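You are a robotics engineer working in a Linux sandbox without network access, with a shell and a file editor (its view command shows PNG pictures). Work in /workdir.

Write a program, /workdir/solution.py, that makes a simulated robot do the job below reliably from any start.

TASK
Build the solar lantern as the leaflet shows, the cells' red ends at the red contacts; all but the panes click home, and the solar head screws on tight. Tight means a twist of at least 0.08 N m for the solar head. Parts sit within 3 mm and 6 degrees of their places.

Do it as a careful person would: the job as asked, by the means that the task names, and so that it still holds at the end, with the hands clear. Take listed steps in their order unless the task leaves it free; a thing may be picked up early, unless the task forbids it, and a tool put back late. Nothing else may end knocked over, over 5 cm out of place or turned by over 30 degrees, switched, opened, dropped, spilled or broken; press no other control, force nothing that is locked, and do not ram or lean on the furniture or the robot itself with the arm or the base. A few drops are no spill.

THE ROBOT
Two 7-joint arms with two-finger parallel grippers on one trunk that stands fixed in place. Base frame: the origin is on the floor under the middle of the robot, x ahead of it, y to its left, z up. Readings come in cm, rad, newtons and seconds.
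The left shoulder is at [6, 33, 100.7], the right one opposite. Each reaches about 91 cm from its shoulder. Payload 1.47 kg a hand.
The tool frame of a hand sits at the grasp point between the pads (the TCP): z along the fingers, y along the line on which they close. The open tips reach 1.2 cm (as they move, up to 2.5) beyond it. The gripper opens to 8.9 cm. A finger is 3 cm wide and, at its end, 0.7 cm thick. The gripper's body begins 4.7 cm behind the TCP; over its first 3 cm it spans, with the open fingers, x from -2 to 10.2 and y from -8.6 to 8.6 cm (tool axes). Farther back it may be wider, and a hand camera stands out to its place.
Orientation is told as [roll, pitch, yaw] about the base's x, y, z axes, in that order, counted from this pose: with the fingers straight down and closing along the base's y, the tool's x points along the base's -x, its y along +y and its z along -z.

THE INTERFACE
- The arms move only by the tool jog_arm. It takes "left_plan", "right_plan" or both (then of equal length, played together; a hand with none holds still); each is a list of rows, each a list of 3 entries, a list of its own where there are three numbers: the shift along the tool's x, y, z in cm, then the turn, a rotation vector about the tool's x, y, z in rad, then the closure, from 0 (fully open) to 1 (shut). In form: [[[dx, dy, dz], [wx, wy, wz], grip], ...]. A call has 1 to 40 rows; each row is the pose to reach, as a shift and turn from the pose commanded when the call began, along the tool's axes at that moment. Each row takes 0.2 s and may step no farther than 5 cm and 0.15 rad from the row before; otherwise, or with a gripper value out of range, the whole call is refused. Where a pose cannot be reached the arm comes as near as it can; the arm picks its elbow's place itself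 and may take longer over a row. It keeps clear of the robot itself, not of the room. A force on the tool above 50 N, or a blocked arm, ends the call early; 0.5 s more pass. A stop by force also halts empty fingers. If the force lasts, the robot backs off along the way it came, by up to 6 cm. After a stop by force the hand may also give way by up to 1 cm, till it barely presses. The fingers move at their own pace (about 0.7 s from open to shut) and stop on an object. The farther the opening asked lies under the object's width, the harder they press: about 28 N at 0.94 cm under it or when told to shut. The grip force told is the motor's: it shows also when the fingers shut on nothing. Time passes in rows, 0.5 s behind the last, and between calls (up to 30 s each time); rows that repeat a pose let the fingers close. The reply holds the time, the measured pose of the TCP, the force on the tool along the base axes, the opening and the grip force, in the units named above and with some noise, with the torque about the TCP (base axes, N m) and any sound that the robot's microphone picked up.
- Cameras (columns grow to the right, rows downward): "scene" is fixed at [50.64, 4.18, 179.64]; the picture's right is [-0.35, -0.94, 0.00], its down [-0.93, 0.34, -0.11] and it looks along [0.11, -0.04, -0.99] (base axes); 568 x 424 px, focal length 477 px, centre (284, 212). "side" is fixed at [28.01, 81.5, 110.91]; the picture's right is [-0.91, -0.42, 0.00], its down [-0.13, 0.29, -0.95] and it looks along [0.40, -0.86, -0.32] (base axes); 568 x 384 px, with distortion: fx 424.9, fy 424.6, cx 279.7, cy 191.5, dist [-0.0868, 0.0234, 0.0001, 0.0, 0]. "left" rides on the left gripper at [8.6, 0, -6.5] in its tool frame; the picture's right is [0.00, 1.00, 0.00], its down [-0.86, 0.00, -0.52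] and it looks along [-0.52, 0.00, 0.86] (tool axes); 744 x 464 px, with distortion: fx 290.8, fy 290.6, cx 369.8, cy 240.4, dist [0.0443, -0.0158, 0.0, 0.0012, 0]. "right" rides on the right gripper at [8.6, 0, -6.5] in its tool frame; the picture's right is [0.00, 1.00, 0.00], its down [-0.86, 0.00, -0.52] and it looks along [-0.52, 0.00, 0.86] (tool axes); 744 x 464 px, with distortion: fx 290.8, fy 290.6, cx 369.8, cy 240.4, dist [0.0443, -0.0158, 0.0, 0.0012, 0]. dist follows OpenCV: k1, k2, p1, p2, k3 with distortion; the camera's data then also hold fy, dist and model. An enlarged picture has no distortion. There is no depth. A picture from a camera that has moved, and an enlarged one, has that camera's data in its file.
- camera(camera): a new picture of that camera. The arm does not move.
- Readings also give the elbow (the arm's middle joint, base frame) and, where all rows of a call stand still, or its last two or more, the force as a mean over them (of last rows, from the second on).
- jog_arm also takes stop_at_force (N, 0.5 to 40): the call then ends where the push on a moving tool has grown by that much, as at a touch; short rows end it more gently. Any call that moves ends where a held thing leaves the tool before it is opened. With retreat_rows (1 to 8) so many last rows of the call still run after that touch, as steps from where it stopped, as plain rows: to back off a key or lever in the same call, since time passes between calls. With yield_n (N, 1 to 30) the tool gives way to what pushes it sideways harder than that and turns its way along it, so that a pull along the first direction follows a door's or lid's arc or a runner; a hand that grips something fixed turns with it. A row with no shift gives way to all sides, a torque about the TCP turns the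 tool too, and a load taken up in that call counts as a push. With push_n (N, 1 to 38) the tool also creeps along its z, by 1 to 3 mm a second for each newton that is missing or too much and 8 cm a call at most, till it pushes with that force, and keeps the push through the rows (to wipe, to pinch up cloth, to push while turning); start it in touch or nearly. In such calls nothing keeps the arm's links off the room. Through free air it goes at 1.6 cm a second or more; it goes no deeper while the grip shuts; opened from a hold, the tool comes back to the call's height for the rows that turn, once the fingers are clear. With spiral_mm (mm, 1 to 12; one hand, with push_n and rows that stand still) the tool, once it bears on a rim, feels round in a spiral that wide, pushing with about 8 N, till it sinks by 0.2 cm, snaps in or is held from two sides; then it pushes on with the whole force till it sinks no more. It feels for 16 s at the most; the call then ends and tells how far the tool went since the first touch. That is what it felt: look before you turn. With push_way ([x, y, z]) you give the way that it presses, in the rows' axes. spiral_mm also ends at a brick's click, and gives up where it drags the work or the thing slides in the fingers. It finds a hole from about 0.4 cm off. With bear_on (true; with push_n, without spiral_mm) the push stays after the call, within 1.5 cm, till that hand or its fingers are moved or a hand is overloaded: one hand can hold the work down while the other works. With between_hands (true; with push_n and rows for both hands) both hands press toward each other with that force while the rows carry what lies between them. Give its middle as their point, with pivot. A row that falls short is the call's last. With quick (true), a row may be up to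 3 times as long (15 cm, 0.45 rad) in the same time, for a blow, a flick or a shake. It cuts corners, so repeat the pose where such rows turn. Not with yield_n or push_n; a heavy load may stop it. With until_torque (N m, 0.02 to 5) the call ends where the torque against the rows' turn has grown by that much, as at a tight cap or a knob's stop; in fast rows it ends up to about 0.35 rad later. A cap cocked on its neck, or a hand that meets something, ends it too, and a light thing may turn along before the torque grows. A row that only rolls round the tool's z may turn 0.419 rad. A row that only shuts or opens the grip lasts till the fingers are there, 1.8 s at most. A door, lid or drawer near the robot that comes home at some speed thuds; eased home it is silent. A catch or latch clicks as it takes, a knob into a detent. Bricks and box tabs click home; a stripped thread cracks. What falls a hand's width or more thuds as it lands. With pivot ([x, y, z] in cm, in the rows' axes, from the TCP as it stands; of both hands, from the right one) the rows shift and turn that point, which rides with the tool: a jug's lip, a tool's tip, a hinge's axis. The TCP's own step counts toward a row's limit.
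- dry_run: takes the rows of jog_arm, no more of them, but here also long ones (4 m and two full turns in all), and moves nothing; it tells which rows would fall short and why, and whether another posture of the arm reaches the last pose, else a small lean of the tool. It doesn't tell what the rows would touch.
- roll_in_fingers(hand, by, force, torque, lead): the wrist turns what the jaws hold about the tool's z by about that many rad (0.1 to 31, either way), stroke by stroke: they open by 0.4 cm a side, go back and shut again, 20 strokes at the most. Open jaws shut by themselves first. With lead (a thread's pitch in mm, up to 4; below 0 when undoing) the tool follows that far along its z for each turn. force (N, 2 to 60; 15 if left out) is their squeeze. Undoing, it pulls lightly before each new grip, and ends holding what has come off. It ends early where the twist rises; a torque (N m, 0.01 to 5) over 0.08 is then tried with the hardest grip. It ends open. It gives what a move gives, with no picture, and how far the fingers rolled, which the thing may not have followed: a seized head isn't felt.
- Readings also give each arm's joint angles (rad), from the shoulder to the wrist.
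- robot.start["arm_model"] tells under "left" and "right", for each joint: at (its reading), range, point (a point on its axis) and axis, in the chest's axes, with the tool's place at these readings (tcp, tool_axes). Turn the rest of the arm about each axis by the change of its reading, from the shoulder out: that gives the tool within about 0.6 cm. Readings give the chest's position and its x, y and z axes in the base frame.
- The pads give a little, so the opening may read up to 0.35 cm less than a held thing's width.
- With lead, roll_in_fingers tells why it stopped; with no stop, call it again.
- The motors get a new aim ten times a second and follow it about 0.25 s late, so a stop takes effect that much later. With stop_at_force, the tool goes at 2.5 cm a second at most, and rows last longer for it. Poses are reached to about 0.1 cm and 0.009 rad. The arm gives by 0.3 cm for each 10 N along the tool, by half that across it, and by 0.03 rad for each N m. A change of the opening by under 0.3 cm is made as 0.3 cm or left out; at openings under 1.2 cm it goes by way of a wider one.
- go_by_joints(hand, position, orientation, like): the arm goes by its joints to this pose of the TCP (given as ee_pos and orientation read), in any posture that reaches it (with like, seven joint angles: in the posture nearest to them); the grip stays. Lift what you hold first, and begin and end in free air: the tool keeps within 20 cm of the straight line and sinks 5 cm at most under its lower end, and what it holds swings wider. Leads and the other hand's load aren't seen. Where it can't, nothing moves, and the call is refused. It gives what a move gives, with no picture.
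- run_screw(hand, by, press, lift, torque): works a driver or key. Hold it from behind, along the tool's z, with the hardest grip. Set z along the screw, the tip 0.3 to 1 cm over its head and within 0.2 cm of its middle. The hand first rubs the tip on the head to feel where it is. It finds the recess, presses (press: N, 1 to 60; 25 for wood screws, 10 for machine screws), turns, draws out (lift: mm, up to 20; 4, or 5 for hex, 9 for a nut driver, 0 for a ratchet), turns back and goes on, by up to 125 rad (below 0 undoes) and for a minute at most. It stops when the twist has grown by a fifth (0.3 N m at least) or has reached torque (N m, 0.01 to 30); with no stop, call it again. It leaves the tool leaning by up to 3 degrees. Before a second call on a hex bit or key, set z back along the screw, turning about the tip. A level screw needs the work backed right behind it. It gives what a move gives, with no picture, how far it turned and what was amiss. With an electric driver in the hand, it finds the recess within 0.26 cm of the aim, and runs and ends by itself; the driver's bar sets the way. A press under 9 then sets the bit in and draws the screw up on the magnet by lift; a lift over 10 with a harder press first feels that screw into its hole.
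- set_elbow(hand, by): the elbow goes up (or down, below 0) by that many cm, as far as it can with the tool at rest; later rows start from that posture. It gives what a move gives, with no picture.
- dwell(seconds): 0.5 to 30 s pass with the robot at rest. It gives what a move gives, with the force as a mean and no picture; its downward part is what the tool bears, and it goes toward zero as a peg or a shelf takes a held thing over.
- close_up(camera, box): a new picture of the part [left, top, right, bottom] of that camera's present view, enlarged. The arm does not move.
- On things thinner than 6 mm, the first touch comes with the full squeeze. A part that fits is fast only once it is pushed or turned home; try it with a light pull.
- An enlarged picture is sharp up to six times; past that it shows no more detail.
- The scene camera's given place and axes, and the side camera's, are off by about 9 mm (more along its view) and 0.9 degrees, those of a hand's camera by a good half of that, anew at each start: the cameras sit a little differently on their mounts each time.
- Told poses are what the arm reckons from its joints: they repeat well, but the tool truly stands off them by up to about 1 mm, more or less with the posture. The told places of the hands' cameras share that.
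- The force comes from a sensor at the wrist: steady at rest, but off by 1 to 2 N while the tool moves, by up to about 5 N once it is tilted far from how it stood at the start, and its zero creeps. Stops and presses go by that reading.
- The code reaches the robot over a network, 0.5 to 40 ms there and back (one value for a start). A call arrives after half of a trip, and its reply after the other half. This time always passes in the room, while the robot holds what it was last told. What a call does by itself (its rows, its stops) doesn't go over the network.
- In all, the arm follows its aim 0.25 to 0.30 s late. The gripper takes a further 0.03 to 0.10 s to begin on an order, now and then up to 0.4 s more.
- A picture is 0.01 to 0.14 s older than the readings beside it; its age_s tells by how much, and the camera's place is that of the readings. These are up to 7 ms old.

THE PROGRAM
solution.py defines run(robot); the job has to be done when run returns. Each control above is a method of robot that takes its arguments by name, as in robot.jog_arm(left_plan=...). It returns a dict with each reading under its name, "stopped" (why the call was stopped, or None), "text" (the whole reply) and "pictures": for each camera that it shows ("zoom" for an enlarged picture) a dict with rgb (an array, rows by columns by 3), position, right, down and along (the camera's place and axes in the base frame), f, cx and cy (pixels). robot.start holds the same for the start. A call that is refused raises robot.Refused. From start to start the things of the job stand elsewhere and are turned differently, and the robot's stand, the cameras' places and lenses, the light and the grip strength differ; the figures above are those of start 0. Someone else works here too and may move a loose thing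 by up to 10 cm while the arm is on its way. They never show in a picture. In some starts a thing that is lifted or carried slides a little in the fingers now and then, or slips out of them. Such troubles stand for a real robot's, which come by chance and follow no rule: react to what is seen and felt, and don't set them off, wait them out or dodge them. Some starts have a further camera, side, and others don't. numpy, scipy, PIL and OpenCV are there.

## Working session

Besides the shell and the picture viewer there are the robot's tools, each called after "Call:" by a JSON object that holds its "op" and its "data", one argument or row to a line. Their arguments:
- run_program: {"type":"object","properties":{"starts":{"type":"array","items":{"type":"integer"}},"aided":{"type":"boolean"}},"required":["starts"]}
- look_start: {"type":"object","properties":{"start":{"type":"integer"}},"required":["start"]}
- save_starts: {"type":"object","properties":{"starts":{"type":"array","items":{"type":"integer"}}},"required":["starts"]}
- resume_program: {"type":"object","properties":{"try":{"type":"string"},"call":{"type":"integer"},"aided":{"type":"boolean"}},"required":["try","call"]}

Start 0 reads:
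clock: 0.0
left_ee_pos: [44.26, 13.55, 103.02]
left_orientation: [0.0, 0.0, 0.0]
left_ft_force: [0.0, 0.0, 0.0]
left_ft_torque: [0.0, 0.0, 0.0]
left_grip_width: 8.89
left_grasp_force: 0.0
left_joint angles: [0.77, -0.175, -0.278, 2.039, -0.049, 1.271, -2.628]
left_elbow: [6.89, 34.1, 130.39]
right_ee_pos: [41.27, -20.81, 103.19]
right_orientation: [0.0, 0.0, 0.002]
right_ft_force: [0.0, 0.0, 0.0]
right_ft_torque: [0.0, 0.0, 0.0]
right_grip_width: 8.89
right_grasp_force: 0.0
right_joint angles: [0.476, -0.36, -0.122, 2.211, -0.045, 1.29, -2.77]
right_elbow: [1.5, -36.11, 129.99]
chest position: [0.01, 0.02, 100.7]
chest axes: [[1.0, 0.0, 0.0], [0.0, 1.0, 0.0], [0.0, 0.0, 1.0]]
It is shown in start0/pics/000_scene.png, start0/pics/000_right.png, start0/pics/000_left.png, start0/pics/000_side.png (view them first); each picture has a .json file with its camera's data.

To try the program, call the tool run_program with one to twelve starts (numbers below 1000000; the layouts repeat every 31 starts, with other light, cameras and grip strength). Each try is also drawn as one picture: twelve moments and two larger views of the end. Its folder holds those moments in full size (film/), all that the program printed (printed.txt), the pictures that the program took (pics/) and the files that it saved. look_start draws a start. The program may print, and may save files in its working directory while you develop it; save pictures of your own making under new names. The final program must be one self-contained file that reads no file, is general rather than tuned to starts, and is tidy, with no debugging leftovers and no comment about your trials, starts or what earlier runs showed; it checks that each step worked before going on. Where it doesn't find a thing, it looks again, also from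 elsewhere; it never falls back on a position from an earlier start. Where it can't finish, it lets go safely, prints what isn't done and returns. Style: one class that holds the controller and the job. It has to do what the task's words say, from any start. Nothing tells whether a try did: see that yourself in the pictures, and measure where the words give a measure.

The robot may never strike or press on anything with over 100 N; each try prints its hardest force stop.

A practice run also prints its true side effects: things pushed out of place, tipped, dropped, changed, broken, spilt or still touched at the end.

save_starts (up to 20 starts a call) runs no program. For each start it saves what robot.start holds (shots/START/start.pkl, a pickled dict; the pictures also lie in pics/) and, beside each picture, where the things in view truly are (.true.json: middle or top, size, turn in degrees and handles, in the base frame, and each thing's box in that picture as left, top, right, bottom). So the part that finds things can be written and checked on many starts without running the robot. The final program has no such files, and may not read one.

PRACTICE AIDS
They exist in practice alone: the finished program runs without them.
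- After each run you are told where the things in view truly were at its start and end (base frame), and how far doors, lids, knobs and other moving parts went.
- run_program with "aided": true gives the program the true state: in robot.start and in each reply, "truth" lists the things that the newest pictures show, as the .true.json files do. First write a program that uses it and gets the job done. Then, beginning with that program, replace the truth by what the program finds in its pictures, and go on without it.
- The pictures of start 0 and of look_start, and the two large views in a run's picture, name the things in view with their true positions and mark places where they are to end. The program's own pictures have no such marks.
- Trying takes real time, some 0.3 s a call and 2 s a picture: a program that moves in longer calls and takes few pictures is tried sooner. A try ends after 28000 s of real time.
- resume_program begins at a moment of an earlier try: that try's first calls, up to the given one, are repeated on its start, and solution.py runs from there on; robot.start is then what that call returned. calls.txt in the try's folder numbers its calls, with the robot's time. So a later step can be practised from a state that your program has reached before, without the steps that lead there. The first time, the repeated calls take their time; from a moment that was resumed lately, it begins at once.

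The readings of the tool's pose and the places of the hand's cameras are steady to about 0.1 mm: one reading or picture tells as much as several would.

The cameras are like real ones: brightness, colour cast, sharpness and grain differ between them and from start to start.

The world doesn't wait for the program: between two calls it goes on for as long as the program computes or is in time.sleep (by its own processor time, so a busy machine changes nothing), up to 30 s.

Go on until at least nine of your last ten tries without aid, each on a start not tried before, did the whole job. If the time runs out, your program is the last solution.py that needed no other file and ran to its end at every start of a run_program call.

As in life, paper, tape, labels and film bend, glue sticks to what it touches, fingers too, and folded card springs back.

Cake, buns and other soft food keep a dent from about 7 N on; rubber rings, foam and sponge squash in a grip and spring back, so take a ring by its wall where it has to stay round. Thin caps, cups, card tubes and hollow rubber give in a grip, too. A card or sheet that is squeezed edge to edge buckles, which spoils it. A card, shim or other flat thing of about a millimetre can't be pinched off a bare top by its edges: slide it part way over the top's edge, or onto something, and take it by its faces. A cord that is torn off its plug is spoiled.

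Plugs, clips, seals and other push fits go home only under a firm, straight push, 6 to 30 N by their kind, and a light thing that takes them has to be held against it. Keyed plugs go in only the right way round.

```bash
cd /workdir; ls -laR . | head -50; nproc; free -g; python3 -c "import cv2, scipy, numpy; print(cv2.__version__, scipy.__version__, numpy.__version__)"; python3 --version
```

```text
.:
total 16
drwxr-xr-x  4 agent agent 4096 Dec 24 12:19 .
drwxr-xr-x 22 root  root  4096 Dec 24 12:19 ..
drwxr-xr-x  2 agent agent 4096 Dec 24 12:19 pics
drwxr-xr-x  3 agent agent 4096 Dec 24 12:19 start0

./pics:
total 8
drwxr-xr-x 2 agent agent 4096 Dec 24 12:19 .
drwxr-xr-x 4 agent agent 4096 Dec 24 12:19 ..

./start0:
total 12
drwxr-xr-x 3 agent agent 4096 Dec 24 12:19 .
drwxr-xr-x 4 agent agent 4096 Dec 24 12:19 ..
drwxr-xr-x 2 agent agent 4096 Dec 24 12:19 pics

./start0/pics:
total 1524
drwxr-xr-x 2 agent agent   4096 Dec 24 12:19 .
drwxr-xr-x 3 agent agent   4096 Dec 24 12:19 ..
-rw-r--r-- 1 agent agent    267 Jan  1  1970 000_left.json
-rw-r--r-- 1 agent agent 383932 Jan  1  1970 000_left.png
-rw-r--r-- 1 agent agent    268 Jan  1  1970 000_right.json
-rw-r--r-- 1 agent agent 492539 Jan  1  1970 000_right.png
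-rw-r--r-- 1 agent agent    193 Jan  1  1970 000_scene.json
-rw-r--r-- 1 agent agent 365162 Jan  1  1970 000_scene.png
-rw-r--r-- 1 agent agent    269 Jan  1  1970 000_side.json
-rw-r--r-- 1 agent agent 282875 Jan  1  1970 000_side.png
2
               total        used        free      shared  buff/cache   available
Mem:               3           0           3           0           0           3
Swap:              0           0           0
4.12.0 1.16.1 2.3.5
Python 3.13.15
```

View /workdir/start0/pics/000_scene.png

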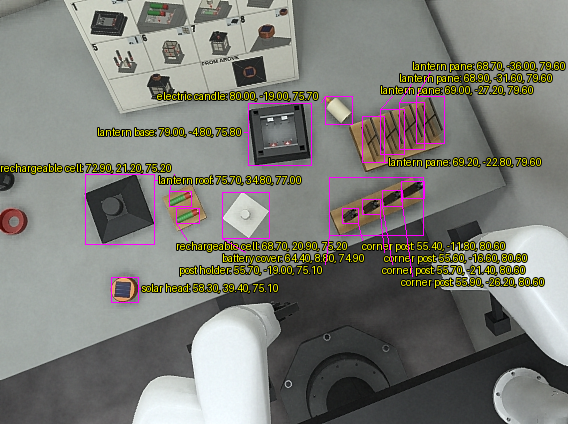

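View /workdir/start0/pics/000_right.png

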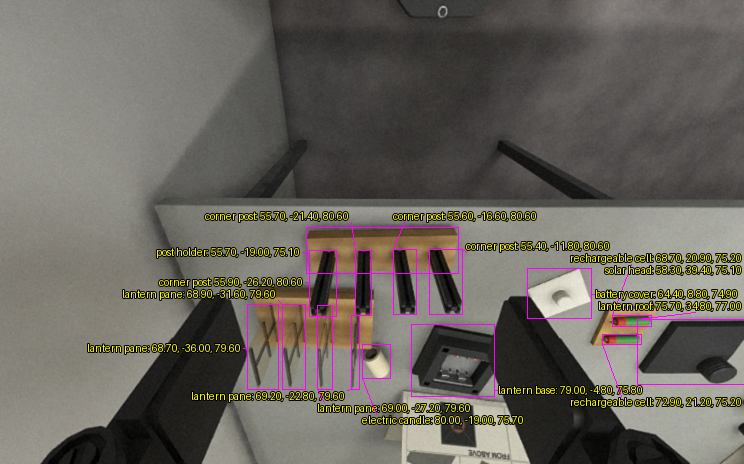

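View /workdir/start0/pics/000_left.png

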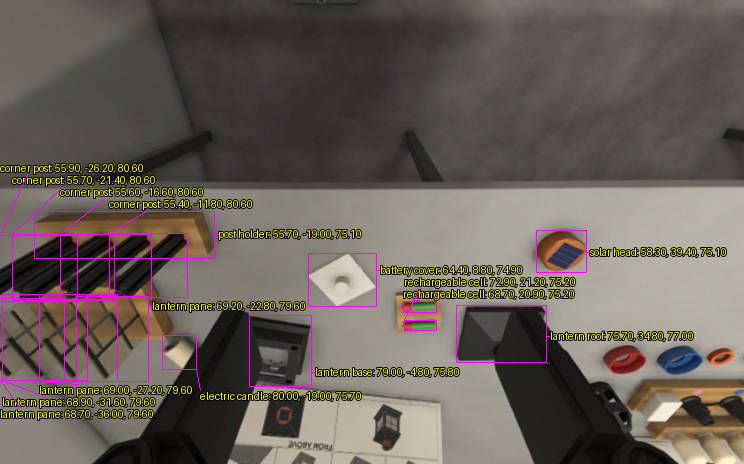

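View /workdir/start0/pics/000_side.png

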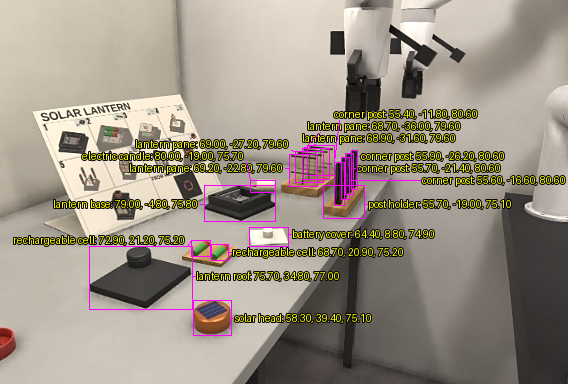

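Call:
{"op": "save_starts", "data": {
  "starts": [0,1,2,3,4,5,6,7,8,9,10,11,12,13,14,15,16,17,18,19]
}}

```text
shots/0: start.pkl, pics/000_scene.true.json, pics/000_right.true.json, pics/000_left.true.json, pics/000_side.true.json
shots/1: start.pkl, pics/000_scene.true.json, pics/000_right.true.json, pics/000_left.true.json, pics/000_side.true.json
shots/2: start.pkl, pics/000_scene.true.json, pics/000_right.true.json, pics/000_left.true.json, pics/000_side.true.json
shots/3: start.pkl, pics/000_scene.true.json, pics/000_right.true.json, pics/000_left.true.json, pics/000_side.true.json
shots/4: start.pkl, pics/000_scene.true.json, pics/000_right.true.json, pics/000_left.true.json, pics/000_side.true.json
shots/5: start.pkl, pics/000_scene.true.json, pics/000_right.true.json, pics/000_left.true.json, pics/000_side.true.json
shots/6: start.pkl, pics/000_scene.true.json, pics/000_right.true.json, pics/000_left.true.json, pics/000_side.true.json
shots/7: start.pkl, pics/000_scene.true.json, pics/000_right.true.json, pics/000_left.true.json, pics/000_side.true.json
shots/8: start.pkl, pics/000_scene.true.json, pics/000_right.true.json, pics/000_left.true.json, pics/000_side.true.json
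shots/9: start.pkl, pics/000_scene.true.json, pics/000_right.true.json, pics/000_left.true.json, pics/000_side.true.json
shots/10: start.pkl, pics/000_scene.true.json, pics/000_right.true.json, pics/000_left.true.json, pics/000_side.true.json
shots/11: start.pkl, pics/000_scene.true.json, pics/000_right.true.json, pics/000_left.true.json, pics/000_side.true.json
shots/12: start.pkl, pics/000_scene.true.json, pics/000_right.true.json, pics/000_left.true.json, pics/000_side.true.json
shots/13: start.pkl, pics/000_scene.true.json, pics/000_right.true.json, pics/000_left.true.json, pics/000_side.true.json
shots/14: start.pkl, pics/000_scene.true.json, pics/000_right.true.json, pics/000_left.true.json, pics/000_side.true.json
shots/15: start.pkl, pics/000_scene.true.json, pics/000_right.true.json, pics/000_left.true.json, pics/000_side.true.json
shots/16: start.pkl, pics/000_scene.true.json, pics/000_right.true.json, pics/000_left.true.json, pics/000_side.true.json
shots/17: start.pkl, pics/000_scene.true.json, pics/000_right.true.json, pics/000_left.true.json, pics/000_side.true.json
shots/18: start.pkl, pics/000_scene.true.json, pics/000_right.true.json, pics/000_left.true.json, pics/000_side.true.json
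shots/19: start.pkl, pics/000_scene.true.json, pics/000_right.true.json, pics/000_left.true.json, pics/000_side.true.json
```

```bash
cd /workdir; cat start0/pics/*.json; ls; pip list 2>/dev/null
```

```text
{"position": [35.58, 13.48, 109.45], "right": [0.0017, 1.0, 0.0004], "down": [0.856, -0.0017, 0.5171], "along": [0.5171, -0.0005, -0.856], "f": 290.8, "cx": 369.8, "cy": 240.4, "fy": 290.6, "dist": [0.0443, -0.0158, 0.0, 0.0012, 0], "model": "radial", "age_s": 0.025}{"position": [32.56, -20.8, 109.76], "right": [-0.0002, 1.0, -0.0003], "down": [0.856, 0.0004, 0.5169], "along": [0.5169, -0.0001, -0.856], "f": 290.8, "cx": 369.8, "cy": 240.4, "fy": 290.6, "dist": [0.0443, -0.0158, 0.0, 0.0012, 0], "model": "radial", "age_s": 0.053}{"position": [50.64, 4.18, 179.64], "right": [-0.3465, -0.938, 0.0], "down": [-0.9319, 0.3443, -0.114], "along": [0.107, -0.0395, -0.9935], "f": 476.8, "cx": 284.0, "cy": 212.0, "age_s": 0.024}{"position": [28.01, 81.5, 110.91], "right": [-0.9083, -0.4182, 0.0], "down": [-0.1319, 0.2864, -0.949], "along": [0.3969, -0.862, -0.3153], "f": 424.9, "cx": 279.7, "cy": 191.5, "fy": 424.6, "dist": [-0.0868, 0.0234, 0.0001, 0.0, 0], "model": "radial", "age_s": 0.021}pics
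shots
start0
```

Call:
{"op": "save_starts", "data": {
  "starts": [20,21,22,23,24,25,26,27,28,29,30]
}}

```text
shots/20: start.pkl, pics/000_scene.true.json, pics/000_right.true.json, pics/000_left.true.json, pics/000_side.true.json
shots/21: start.pkl, pics/000_scene.true.json, pics/000_right.true.json, pics/000_left.true.json, pics/000_side.true.json
shots/22: start.pkl, pics/000_scene.true.json, pics/000_right.true.json, pics/000_left.true.json, pics/000_side.true.json
shots/23: start.pkl, pics/000_scene.true.json, pics/000_right.true.json, pics/000_left.true.json, pics/000_side.true.json
shots/24: start.pkl, pics/000_scene.true.json, pics/000_right.true.json, pics/000_left.true.json, pics/000_side.true.json
shots/25: start.pkl, pics/000_scene.true.json, pics/000_right.true.json, pics/000_left.true.json, pics/000_side.true.json
shots/26: start.pkl, pics/000_scene.true.json, pics/000_right.true.json, pics/000_left.true.json, pics/000_side.true.json
shots/27: start.pkl, pics/000_scene.true.json, pics/000_right.true.json, pics/000_left.true.json, pics/000_side.true.json
shots/28: start.pkl, pics/000_scene.true.json, pics/000_right.true.json, pics/000_left.true.json, pics/000_side.true.json
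shots/29: start.pkl, pics/000_scene.true.json, pics/000_right.true.json, pics/000_left.true.json, pics/000_side.true.json
shots/30: start.pkl, pics/000_scene.true.json, pics/000_right.true.json, pics/000_left.true.json, pics/000_side.true.json
```

View /workdir/view/scenes0.png

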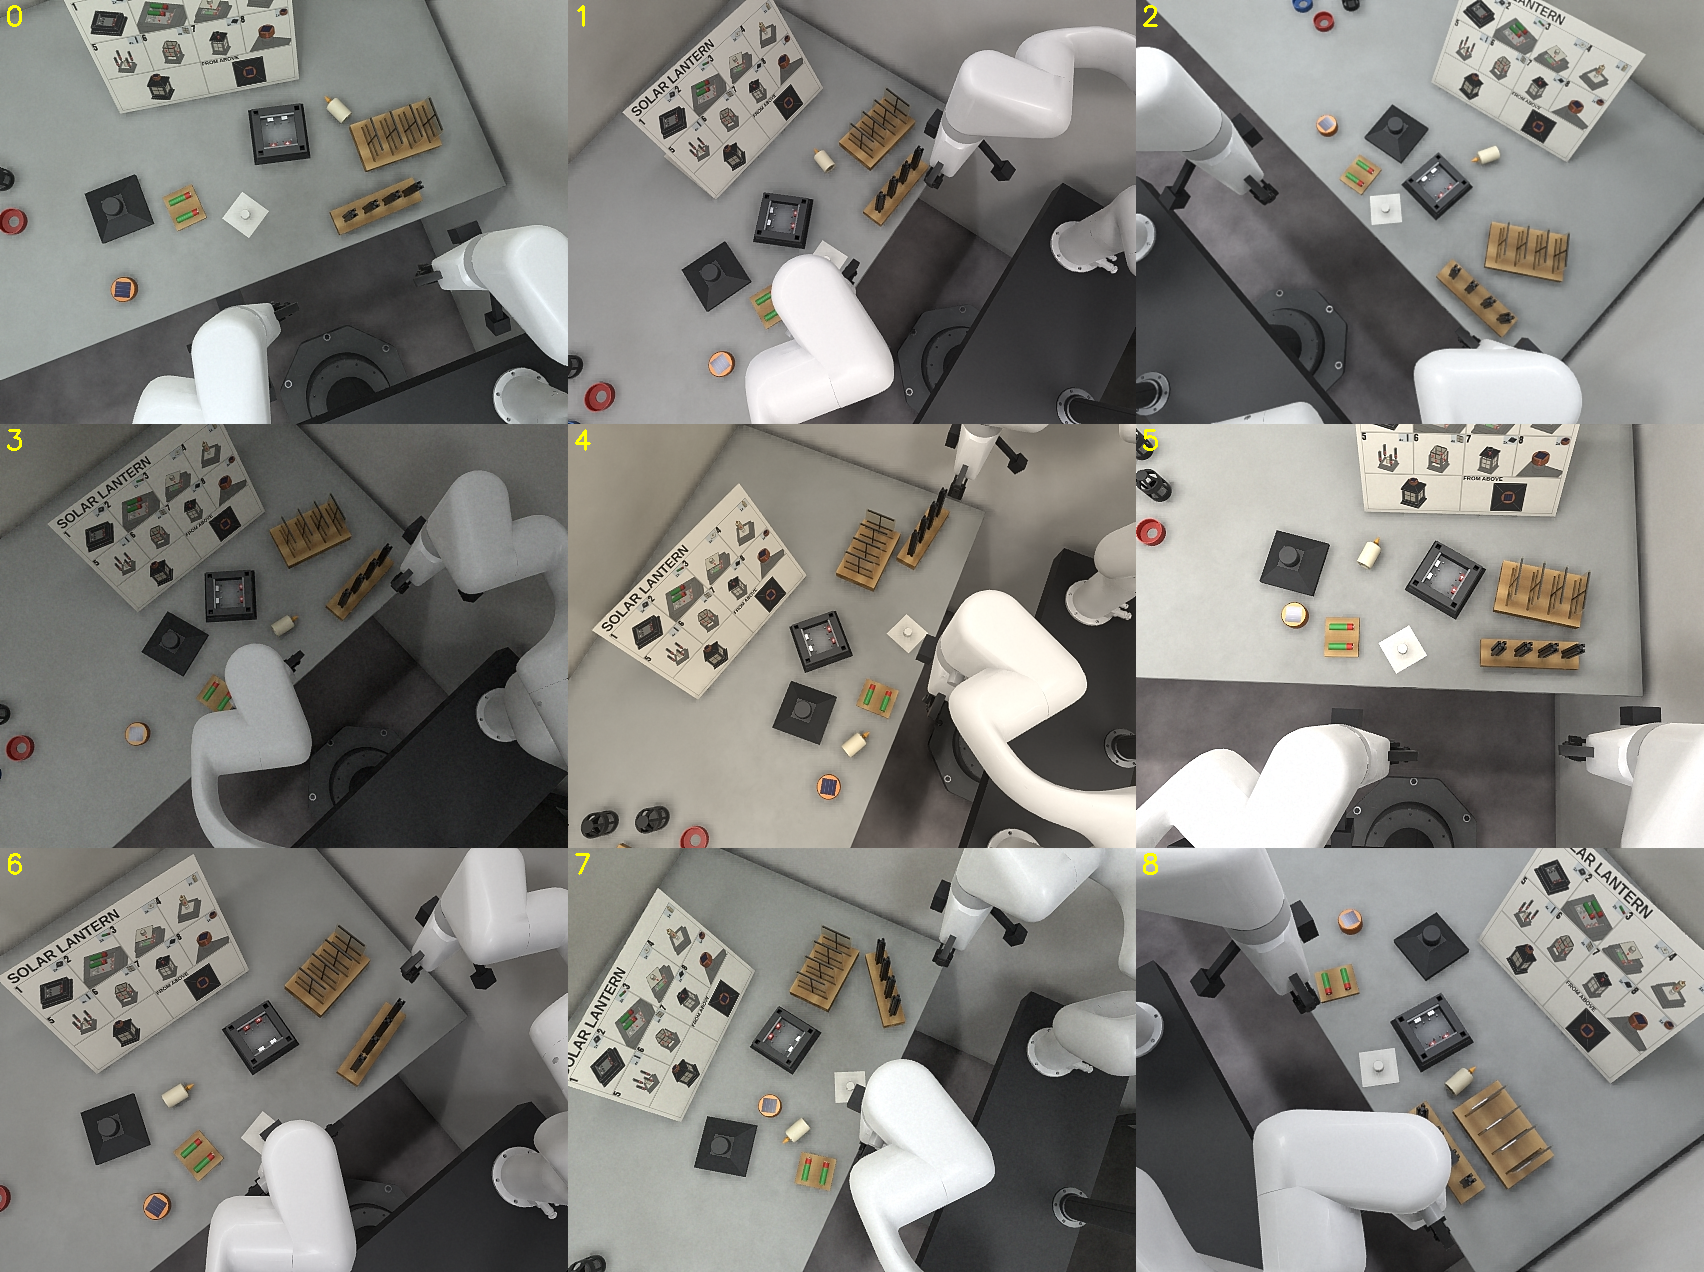

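```bash
cd /workdir; cat > tab.py <<'E'
import json, glob, numpy as np
def truth(s):
    T={}
    for f in glob.glob(f'shots/{s}/pics/*.true.json'):
        for t in json.load(open(f))['things']:
            T[(t['name'],tuple(t['centre']))]=t
    return list(T.values())
if __name__=='__main__':
  names=set()
  for s in range(31):
    T=truth(s)
    out=f'{s:2d} '
    for n in ['lantern base','battery cover','electric candle','lantern roof','solar head','post holder','rechargeable cell','lantern pane']:
        L=[t for t in T if t['name']==n]
        c=np.mean([t['centre'] for t in L],0)
        out+=f"{n.split()[-1][:4]}({c[0]:.0f},{c[1]:.0f},{'%.1f,'%c[2] if n=='lantern base' else ''}{L[0]['yaw']:.0f}) "
    print(out)
    names|={(t['name'],tuple(t['size'])) for t in T}
  print(sorted(names))
E
python3 tab.py
```

```text
 0 base(79,-5,75.8,166) cove(64,9,-57) cand(80,-19,23) roof(76,35,-89) head(58,39,155) hold(56,-19,-88) cell(71,21,-86) pane(69,-29,-2) 
 1 base(68,3,75.8,-153) cove(54,5,92) cand(70,-16,-18) roof(73,23,71) head(59,37,74) hold(50,-20,-94) cell(58,21,-113) pane(63,-30,-7) 
 2 base(69,-10,75.8,-92) cove(56,-6,141) cand(83,-13,156) roof(72,8,9) head(60,22,0) hold(56,-36,-88) cell(58,6,-80) pane(72,-37,34) 
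 3 base(72,-3,75.8,-128) cove(54,4,-93) cand(57,-9,-99) roof(72,15,19) head(60,35,47) hold(52,-30,-84) cell(55,15,-76) pane(70,-30,-15) 
 4 base(66,5,75.8,-136) cove(46,-6,-20) cand(47,24,-116) roof(62,23,95) head(49,36,-165) hold(53,-34,-98) cell(47,13,-88) pane(64,-22,-1) 
 5 base(73,-7,75.8,-119) cove(58,1,33) cand(78,9,-25) roof(76,25,-13) head(64,24,177) hold(57,-25,-90) cell(60,14,-88) pane(70,-28,-10) 
 6 base(65,-8,75.8,-4) cove(47,5,-77) cand(66,14,-95) roof(68,30,73) head(49,32,111) hold(48,-26,-74) cell(52,19,-85) pane(68,-29,11) 
 7 base(68,-7,75.8,-7) cove(48,-3,118) cand(55,12,67) roof(68,22,105) head(63,9,-161) hold(51,-30,-52) cell(47,18,-76) pane(67,-28,-1) 
 8 base(58,-2,75.8,-93) cove(45,-2,65) cand(58,-14,9) roof(70,15,94) head(58,30,175) hold(47,-24,-89) cell(48,19,-107) pane(58,-27,1) 
 9 base(68,8,75.8,-25) cove(51,-5,-77) cand(62,-9,69) roof(69,35,-13) head(52,23,119) hold(51,-29,-92) cell(52,12,-86) pane(62,-26,-1) 
numpy/_core/fromnumeric.py:3860: RuntimeWarning: Mean of empty slice.
  return _methods._mean(a, axis=axis, dtype=dtype,
numpy/_core/_methods.py:144: RuntimeWarning: invalid value encountered in scalar divide
  ret = ret.dtype.type(ret / rcount)
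Traceback (most recent call last):
  File "/workdir/tab.py", line 16, in <module>
    out+=f"{n.split()[-1][:4]}({c[0]:.0f},{c[1]:.0f},{'%.1f,'%c[2] if n=='lantern base' else ''}{L[0]['yaw']:.0f}) "
                                ~^^^
IndexError: invalid index to scalar variable.
```

```bash
cd /workdir; sed -i 's/        c=np.mean/        if not L: out+=n+"? "; continue\n        c=np.mean/' tab.py; python3 tab.py | tail -n +11; python3 -c "
import json
for s in (10,11,12):
  for c in ['scene','left','right','side']:
    print(s,c,[t['name'] for t in json.load(open(f'shots/{s}/pics/000_{c}.true.json'))['things']])
"
```

```text
10 base(62,-6,75.8,79) cove(45,6,167) cand(45,-10,-18) roof(64,15,-26) head(64,29,-93) post holder? cell(46,16,-81) pane(61,-30,-9) 
11 base(55,1,75.8,55) cove(41,-1,-89) cand(39,-10,-97) roof(58,25,-115) head(42,26,-18) post holder? cell(40,12,-91) pane(59,-26,-5) 
12 base(52,-9,75.8,-12) cove(36,-0,-2) cand(56,5,-51) roof(61,20,-78) head(38,27,-74) hold(36,-29,-90) cell(37,15,-101) pane(51,-31,10) 
13 base(67,-6,75.8,-46) cove(68,37,64) cand(54,-4,78) roof(73,15,-63) head(51,30,107) post holder? cell(58,18,-61) pane(74,-30,17) 
14 base(69,-6,75.8,61) cove(54,0,19) cand(68,7,176) roof(70,18,-2) head(54,30,-75) hold(51,-23,-85) cell(53,12,-76) pane(65,-29,-28) 
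15 base(68,2,75.8,108) cove(53,5,-176) cand(50,-11,175) roof(75,22,-122) head(57,32,-102) post holder? cell(60,21,-97) pane(71,-20,-13) 
16 base(71,-6,75.8,-90) cove(57,-10,144) cand(80,-18,-97) roof(75,24,149) head(75,8,140) hold(61,-34,-98) cell(59,7,-86) pane(74,-33,10) 
17 base(69,3,75.8,-1) cove(53,-3,163) cand(69,-9,-127) roof(56,32,-111) head(43,33,28) hold(51,-28,-84) cell(53,17,-83) pane(66,-29,14) 
18 base(76,-2,75.8,-131) cove(57,-5,-65) cand(69,-42,-69) roof(79,17,-159) head(58,30,158) hold(56,-30,-84) cell(63,19,-69) pane(68,-25,8) 
19 base(74,-0,75.8,82) cove(58,-6,-166) cand(57,0,-41) roof(68,24,-39) head(52,19,53) post holder? cell(53,9,-90) pane(65,-23,-18) 
20 base(71,8,75.8,123) cove(52,-3,154) cand(74,-11,-109) roof(70,28,-126) head(54,38,-98) post holder? cell(55,17,-94) pane(68,-29,-23) 
21 base(74,0,75.8,-99) cove(57,-11,-169) cand(82,-14,-96) roof(74,20,-153) head(58,28,-7) hold(56,-28,-93) cell(59,14,-100) pane(68,-29,9) 
22 base(58,2,75.8,-170) cove(43,0,-62) cand(41,-11,27) roof(64,27,-151) head(46,23,-95) post holder? cell(38,14,-103) pane(56,-18,17) 
23 base(69,0,75.8,106) cove(54,-7,-168) cand(76,-16,-143) roof(84,18,5) head(68,28,31) hold(58,-28,-93) cell(53,12,-122) pane(71,-35,5) 
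24 base(65,3,75.8,-94) cove(45,0,150) cand(54,-5,84) roof(63,29,-151) head(48,26,172) post holder? cell(49,15,-103) pane(62,-27,29) 
25 base(66,-3,75.8,155) cove(63,30,159) cand(80,8,122) roof(80,23,94) head(72,12,-180) post holder? cell(61,15,-58) pane(71,-23,-15) 
26 base(64,-4,75.8,-96) cove(49,-10,107) cand(68,-20,0) roof(69,14,-87) head(52,25,44) post holder? cell(49,11,-72) pane(60,-33,2) 
27 base(64,2,75.8,-68) cove(46,8,-147) cand(66,-13,180) roof(64,22,-87) head(50,36,173) hold(50,-30,-107) cell(50,19,-100) pane(66,-27,-16) 
28 base(69,-8,75.8,-171) cove(55,-1,12) cand(44,-3,-101) roof(69,30,56) head(68,12,5) post holder? cell(52,15,-58) pane(61,-28,22) 
29 base(79,4,75.8,-61) cove(63,-1,-111) cand(80,-15,-61) roof(74,29,-70) head(59,33,-176) post holder? cell(62,13,-99) pane(74,-31,6) 
30 base(68,-1,75.8,-86) cove(52,-4,0) cand(50,-40,5) roof(66,18,54) head(51,34,-11) post holder? cell(49,9,-105) pane(59,-25,-13) 
[('battery cover', (7.5, 7.5, 1.9)), ('cell rest', (7.2, 8.4, 0.8)), ('corner post', (1.6, 1.6, 12.1)), ('electric candle', (3.4, 3.4, 7.1)), ('lantern base', (12.8, 12.8, 3.6)), ('lantern pane', (8.2, 0.3, 10.2)), ('lantern roof', (12.0, 12.0, 6.0)), ('post holder', (20.0, 5.6, 2.2)), ('rechargeable cell', (5.0, 1.4, 1.4)), ('solar head', (5.4, 5.4, 2.2))]
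10 scene ['lantern base', 'lantern pane', 'lantern pane', 'lantern pane', 'lantern pane', 'rechargeable cell', 'rechargeable cell', 'battery cover', 'electric candle', 'corner post', 'corner post', 'corner post', 'corner post', 'lantern roof', 'solar head', 'cell rest']
10 left ['lantern base', 'lantern pane', 'lantern pane', 'lantern pane', 'lantern pane', 'rechargeable cell', 'rechargeable cell', 'battery cover', 'electric candle', 'corner post', 'corner post', 'corner post', 'corner post', 'lantern roof', 'solar head', 'cell rest']
10 right ['lantern base', 'lantern pane', 'lantern pane', 'lantern pane', 'lantern pane', 'rechargeable cell', 'rechargeable cell', 'battery cover', 'electric candle', 'corner post', 'corner post', 'corner post', 'corner post', 'lantern roof', 'solar head', 'cell rest']
10 side ['lantern base', 'lantern pane', 'lantern pane', 'lantern pane', 'lantern pane', 'rechargeable cell', 'rechargeable cell', 'battery cover', 'electric candle', 'corner post', 'corner post', 'corner post', 'corner post', 'lantern roof', 'solar head', 'cell rest']
11 scene ['lantern base', 'lantern pane', 'lantern pane', 'lantern pane', 'lantern pane', 'rechargeable cell', 'rechargeable cell', 'battery cover', 'electric candle', 'corner post', 'corner post', 'corner post', 'corner post', 'lantern roof', 'solar head', 'cell rest']
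11 left ['lantern base', 'lantern pane', 'lantern pane', 'lantern pane', 'lantern pane', 'rechargeable cell', 'rechargeable cell', 'battery cover', 'electric candle', 'corner post', 'corner post', 'corner post', 'corner post', 'lantern roof', 'solar head', 'cell rest']
11 right ['lantern base', 'lantern pane', 'lantern pane', 'lantern pane', 'lantern pane', 'rechargeable cell', 'rechargeable cell', 'battery cover', 'electric candle', 'corner post', 'corner post', 'corner post', 'corner post', 'lantern roof', 'solar head', 'cell rest']
11 side ['lantern base', 'lantern pane', 'lantern pane', 'lantern pane', 'lantern pane', 'rechargeable cell', 'rechargeable cell', 'battery cover', 'electric candle', 'corner post', 'corner post', 'corner post', 'corner post', 'lantern roof', 'solar head', 'cell rest']
12 scene ['lantern base', 'lantern pane', 'lantern pane', 'lantern pane', 'lantern pane', 'rechargeable cell', 'rechargeable cell', 'battery cover', 'electric candle', 'corner post', 'corner post', 'corner post', 'corner post', 'lantern roof', 'solar head', 'post holder']
12 left ['lantern base', 'lantern pane', 'lantern pane', 'lantern pane', 'lantern pane', 'rechargeable cell', 'rechargeable cell', 'battery cover', 'electric candle', 'corner post', 'corner post', 'corner post', 'corner post', 'lantern roof', 'solar head', 'post holder']
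12 right ['lantern base', 'lantern pane', 'lantern pane', 'lantern pane', 'lantern pane', 'rechargeable cell', 'rechargeable cell', 'battery cover', 'electric candle', 'corner post', 'corner post', 'corner post', 'corner post', 'lantern roof', 'solar head', 'post holder']
12 side ['lantern base', 'lantern pane', 'lantern pane', 'lantern pane', 'lantern pane', 'rechargeable cell', 'rechargeable cell', 'battery cover', 'electric candle', 'corner post', 'corner post', 'corner post', 'corner post', 'lantern roof', 'solar head', 'post holder']
```

View /workdir/view/scenes9.png

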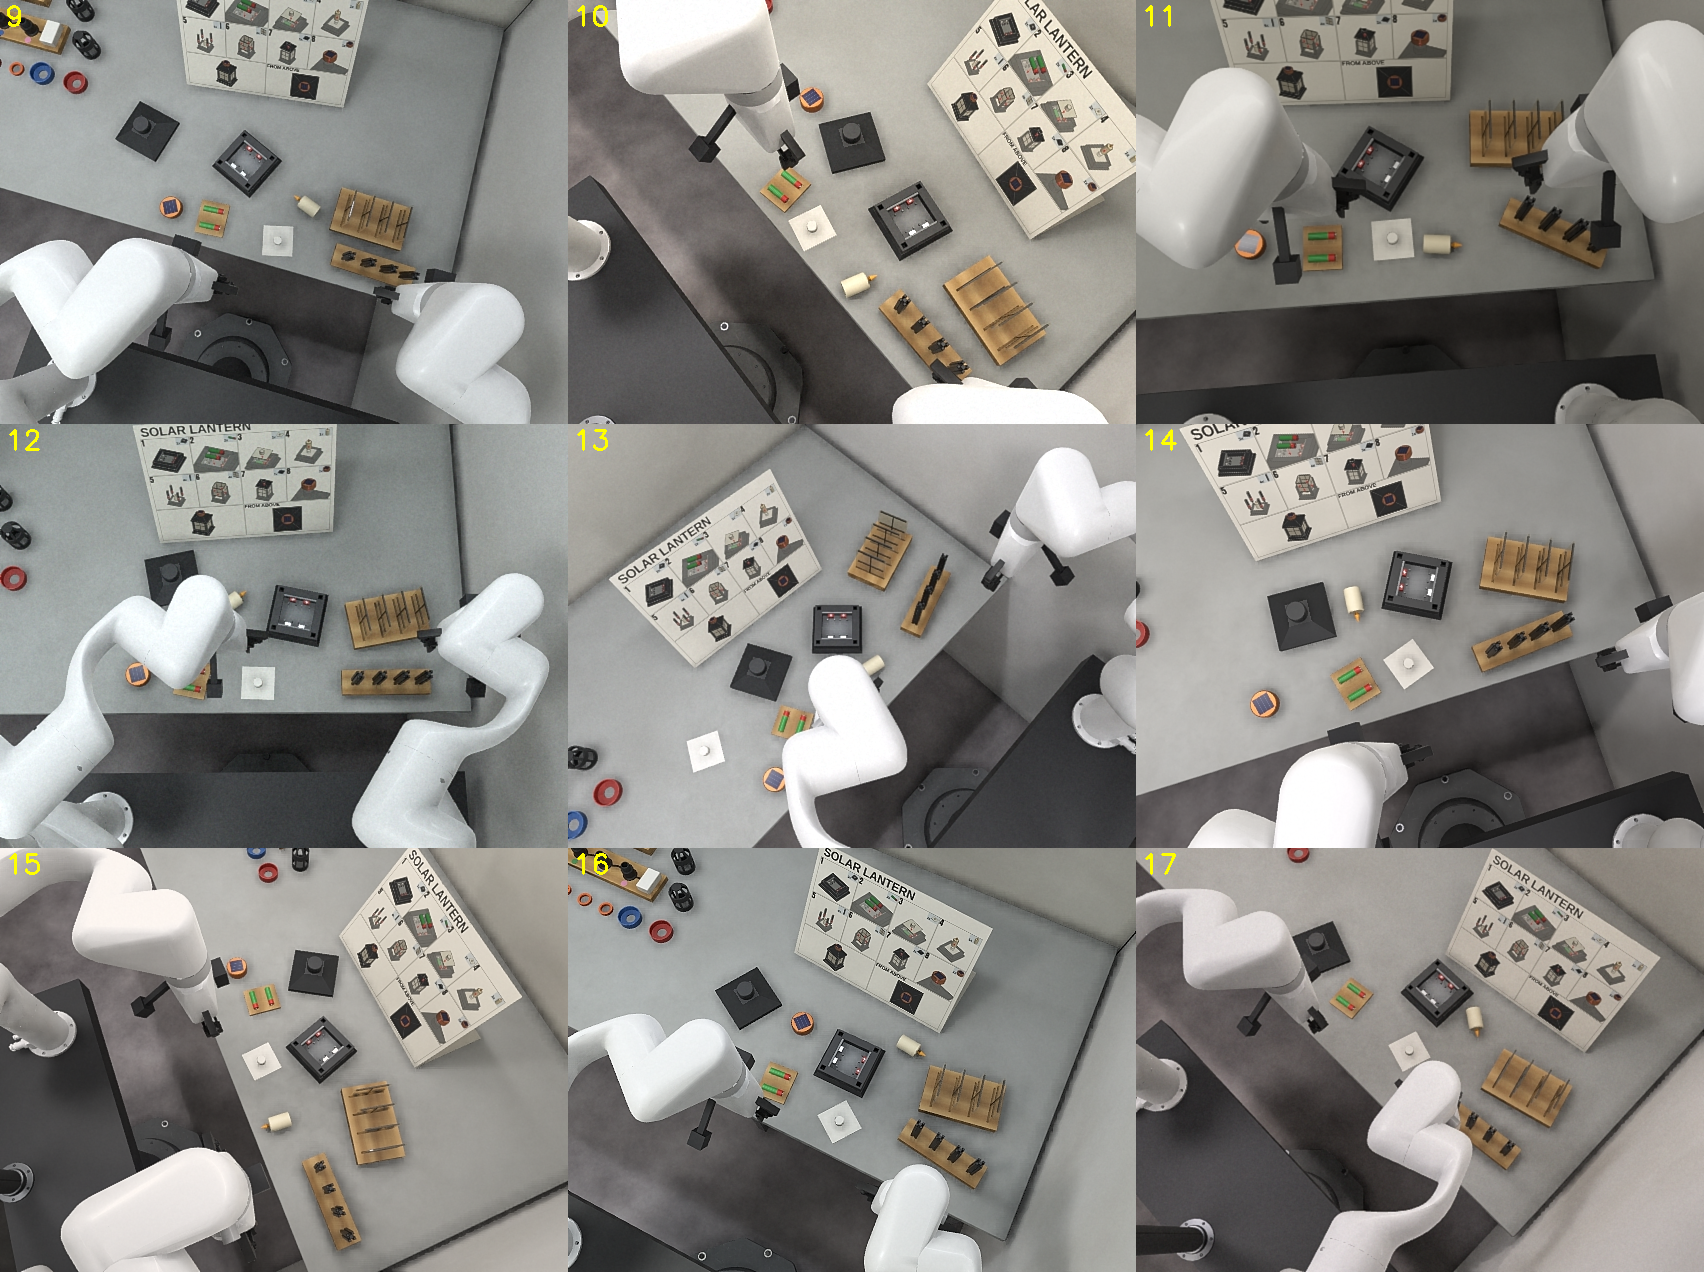

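View /workdir/view/scenes18.png

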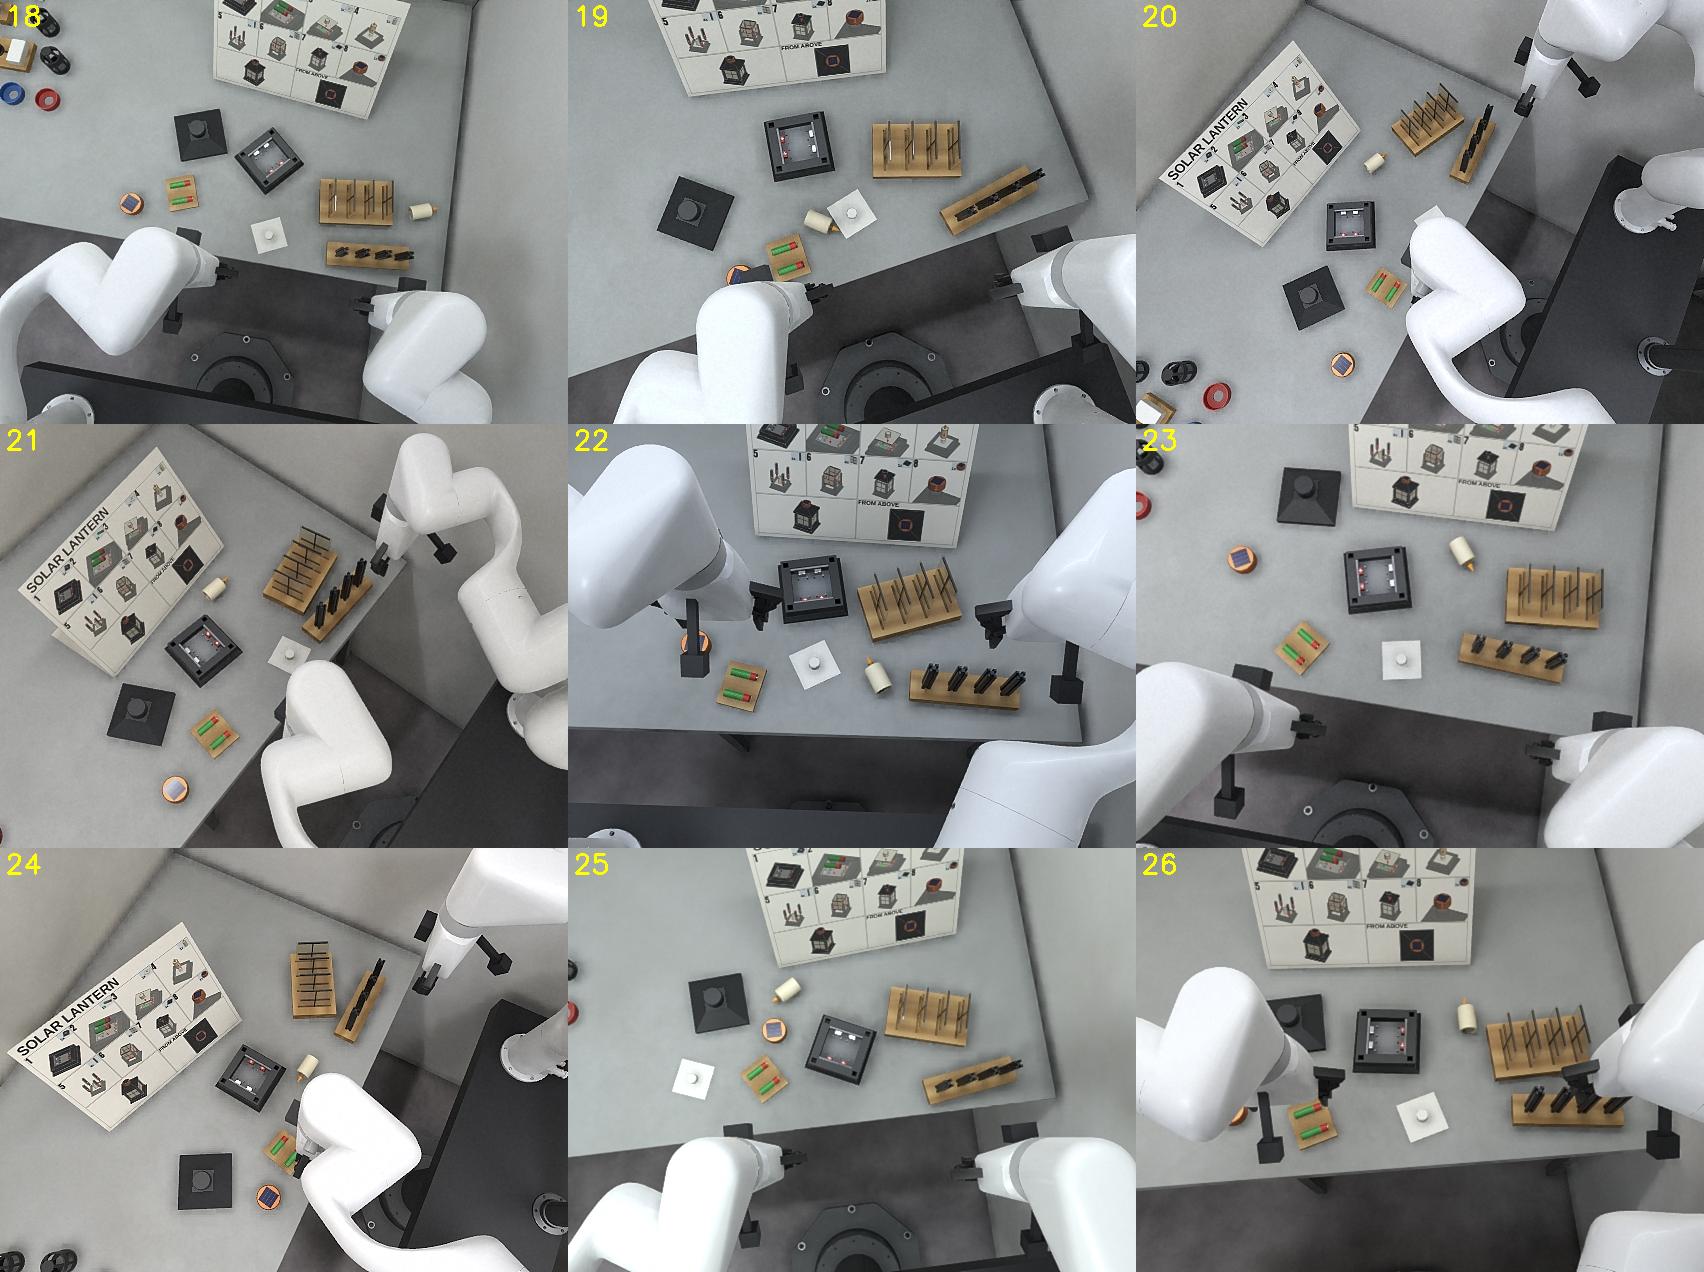

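```bash
cd /workdir; mkdir -p dev; cat > dev/lib0.py <<'E'
import numpy as np, cv2, pickle, math, time
from scipy.spatial.transform import Rotation as Rot
R0 = np.diag([-1., 1., -1.])
def ori2R(o): return Rot.from_euler('xyz', o).as_matrix() @ R0
def Rz(a): return Rot.from_euler('z', a).as_matrix()
def Ry(a): return Rot.from_euler('y', a).as_matrix()
def Rx(a): return Rot.from_euler('x', a).as_matrix()
class H:
    def __init__(s, robot):
        s.r = robot; s.last = robot.start; s.n = 0
        s.cmd = {h: s.meas(h) for h in ('left', 'right')}
        s.grip = {'left': 0., 'right': 0.}
        s.truth = robot.start.get('truth')
    def meas(s, h): return np.array(s.last[h + '_ee_pos']), ori2R(s.last[h + '_orientation'])
    def got(s, rep):
        if 'left_ee_pos' in rep: s.last = rep
        if rep.get('truth'): s.truth = rep['truth']
        return rep
    def rows(s, h, p, R, g=None, step=4., rstep=0.14, hold=0):
        p0, Rc = s.cmd[h]
        g = s.grip[h] if g is None else g
        d = Rc.T @ (np.array(p, float) - p0); w = Rot.from_matrix(Rc.T @ R).as_rotvec()
        n = max(1, math.ceil(np.linalg.norm(d) / step), math.ceil(np.linalg.norm(w) / rstep))
        return [[(d * min(1, (i + 1) / n)).tolist(), (w * min(1, (i + 1) / n)).tolist(), g] for i in range(n + hold)]
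    def move(s, h, p=None, R=None, g=None, step=4., hold=0, **kw):
        p = s.cmd[h][0] if p is None else p
        R = s.cmd[h][1] if R is None else R
        rows = s.rows(h, p, R, g, step, hold=hold)
        rep = s.got(s.r.jog_arm(**{h + '_plan': rows}, **kw))
        s.grip[h] = rows[-1][2]
        s.cmd[h] = (np.array(p, float), R) if not rep['stopped'] and not kw.get('push_n') else s.meas(h)
        pm, Rm = s.meas(h)
        print(h, 'to', np.round(p, 2), 'err', np.round(pm - p, 2), np.round(Rot.from_matrix(Rm @ R.T).as_rotvec(), 3), 'F', rep[h + '_ft_force'], 'w', rep[h + '_grip_width'], rep[h+'_grasp_force'], rep['stopped'], rep.get('sound'), list(rep.get('pictures', {})), rep['clock'])
        return rep
    def save(s, name, pic):
        pickle.dump(pic, open(name + '.pkl', 'wb'))
    def things(s, name):
        T = s.truth['things'] if isinstance(s.truth, dict) else s.truth
        return [t for t in T if t['name'] == name]
E
cat > dev/e1.py <<'E'
def run(robot):
    h = H(robot)
    print(type(robot.start.get('truth')), robot.start.get('truth'))
    T = {n: h.things(n) for n in ['lantern base','battery cover','electric candle','lantern roof','solar head','corner post','rechargeable cell','lantern pane']}
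    r = robot.close_up(camera='side', box=[20, 85, 220, 235]); print(r['text'], {k: (v if k != 'pictures' else {c: {a: (b.shape if a == 'rgb' else b) for a, b in p.items()} for c, p in v.items()}) for k, v in r.items() if k!='truth'})
    r = h.move('left', [60, 13, 105], R0); print(r['text'])
    r = h.move('left', [72, 8, 105], Ry(-0.5) @ R0); print(r['text'])
    r = robot.camera(camera='left'); print(r['text'])
    robot.close_up(camera='left', box=[200, 100, 550, 380])
E
cat dev/lib0.py dev/e1.py > solution.py
```

```text
(no output)
```

Call:
{"op": "run_program", "data": {
  "starts": [0],
  "aided": true
}}

```text
start 0: the program ran to its end; ended at 3 s after 5 calls; force stops 0; side effects: none; picture: runs/003_start0/film.png
truly, at the start (base frame, cm): lantern base middle [79.0, -4.8, 75.8], turned 166.0 degrees; lantern pane middle [69.2, -22.8, 79.6], turned -2.0 degrees; lantern pane middle [69.0, -27.2, 79.6], turned -2.0 degrees; lantern pane middle [68.9, -31.6, 79.6], turned -2.0 degrees; lantern pane middle [68.7, -36.0, 79.6], turned -2.0 degrees; rechargeable cell middle [68.7, 20.9, 75.2], turned -86.0 degrees; rechargeable cell middle [72.9, 21.2, 75.2], turned -86.0 degrees; battery cover middle [64.4, 8.8, 74.9], turned -57.0 degrees; electric candle middle [80.0, -19.0, 75.7], turned 23.0 degrees; corner post middle [55.4, -11.8, 80.6], turned -88.0 degrees; corner post middle [55.6, -16.6, 80.6], turned -88.0 degrees; corner post middle [55.7, -21.4, 80.6], turned -88.0 degrees; corner post middle [55.9, -26.2, 80.6], turned -88.0 degrees; lantern roof middle [75.7, 34.8, 77.0], turned -89.0 degrees; solar head middle [58.3, 39.4, 75.1], turned 155.0 degrees; post holder middle [55.7, -19.0, 75.1], turned -88.0 degrees
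truly, at the end (base frame, cm): lantern base middle [79.0, -4.8, 75.8], turned 166.0 degrees; lantern pane middle [69.2, -22.8, 79.6], turned -2.0 degrees; lantern pane middle [69.0, -27.2, 79.6], turned -2.0 degrees; lantern pane middle [68.9, -31.6, 79.6], turned -2.0 degrees; lantern pane middle [68.7, -36.0, 79.6], turned -2.0 degrees; rechargeable cell middle [68.7, 20.9, 75.2], turned -86.0 degrees; rechargeable cell middle [72.9, 21.2, 75.2], turned -86.0 degrees; battery cover middle [64.4, 8.8, 74.9], turned -57.0 degrees; electric candle middle [80.0, -19.0, 75.7], turned 23.0 degrees; corner post middle [55.4, -11.8, 80.6], turned -88.0 degrees; corner post middle [55.6, -16.6, 80.6], turned -88.0 degrees; corner post middle [55.7, -21.4, 80.6], turned -88.0 degrees; corner post middle [55.9, -26.2, 80.6], turned -88.0 degrees; lantern roof middle [75.7, 34.8, 77.0], turned -89.0 degrees; solar head middle [58.3, 39.4, 75.1], turned 155.0 degrees; post holder middle [55.7, -19.0, 75.1], turned -88.0 degrees
name': 'solar head', 'centre': [58.3, 39.4, 75.1], 'size': [5.4, 5.4, 2.2], 'yaw': 155.0, 'tilt': 0, 'foot_top_z': [74.0, 76.2]}, {'name': 'post holder', 'centre': [55.7, -19.0, 75.1], 'size': [20.0, 5.6, 2.2], 'yaw': -88.0, 'tilt': 0, 'foot_top_z': [74.0, 76.2]}]
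2.46 times; it has an f, cx and cy of its own {'stopped': None, 'text': '2.46 times; it has an f, cx and cy of its own', '2.46 times; it has an f, cx and cy of its own': '', 'pictures': {'zoom': {'position': array([ 28.01,  81.5 , 110.91]), 'right': array([-0.9083, -0.4182,  0.    ]), 'down': array([-0.1319,  0.2864, -0.949 ]), 'along': array([ 0.3969, -0.862 , -0.3153]), 'f': 1046.5, 'cx': 689.2, 'cy': 272.1, 'age_s': 0.024, 'rgb': (383, 568, 3)}}}
left to [ 60  13 105] err [ 0.02 -0.04  0.08] [0.    0.002 0.   ] F [-0.1, -0.3, 0.3] w 8.89 0.1 None None [] 1.4
clock: 1.4
left_ee_pos: [60.02, 12.96, 105.08]
left_orientation: [0.0, 0.002, 0.0]
left_ft_force: [-0.1, -0.3, 0.3]
left_ft_torque: [0.03, -0.02, 0.0]
left_grip_width: 8.89
left_grasp_force: 0.1
left_joint angles: [0.613, 0.372, -0.339, 1.339, 0.122, 1.454, -2.862]
left_elbow: [19.5, 25.69, 126.21]
right_ee_pos: [41.26, -20.82, 103.18]
right_orientation: [0.0, 0.0, 0.002]
right_ft_force: [0.3, 0.0, 0.0]
right_ft_torque: [0.01, 0.05, 0.01]
right_grip_width: 8.89
right_grasp_force: 0.1
right_joint angles: [0.476, -0.36, -0.122, 2.211, -0.045, 1.288, -2.77]
right_elbow: [1.41, -36.1, 129.99]
left joints allow a turn about the tool's z of: [0.175, -6.283]
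chest position: [-0.0, 0.01, 100.7]
chest axes: [[1.0, 0.0, 0.0001], [0.0, 1.0, 0.0001], [-0.0001, -0.0001, 1.0]]
left to [ 72   8 105] err [ 0.02  0.   -0.01] [ 0.     0.006 -0.002] F [-0.1, -0.1, -0.1] w 8.89 0.1 None None [] 2.9
clock: 2.9
left_ee_pos: [72.02, 8.0, 104.99]
left_orientation: [0.0, -0.494, -0.002]
left_ft_force: [-0.1, -0.1, -0.1]
left_ft_torque: [0.02, -0.02, 0.0]
left_grip_width: 8.89
left_grasp_force: 0.1
left_joint angles: [0.698, 0.49, -0.389, 1.36, -0.003, 0.862, -2.749]
left_elbow: [21.1, 22.88, 124.31]
right_ee_pos: [41.28, -20.83, 103.19]
right_orientation: [0.0, 0.0, 0.002]
right_ft_force: [0.3, -0.2, -0.2]
right_ft_torque: [0.03, 0.05, 0.0]
right_grip_width: 8.89
right_grasp_force: 0.0
right_joint angles: [0.476, -0.36, -0.122, 2.211, -0.045, 1.29, -2.77]
right_elbow: [1.51, -36.09, 130.0]
left joints allow a turn about the tool's z of: [0.349, -6.283]
chest position: [0.01, 0.02, 100.7]
chest axes: [[1.0, -0.0001, 0.0], [0.0001, 1.0, 0.0], [0.0, 0.0, 1.0]]
taken
```

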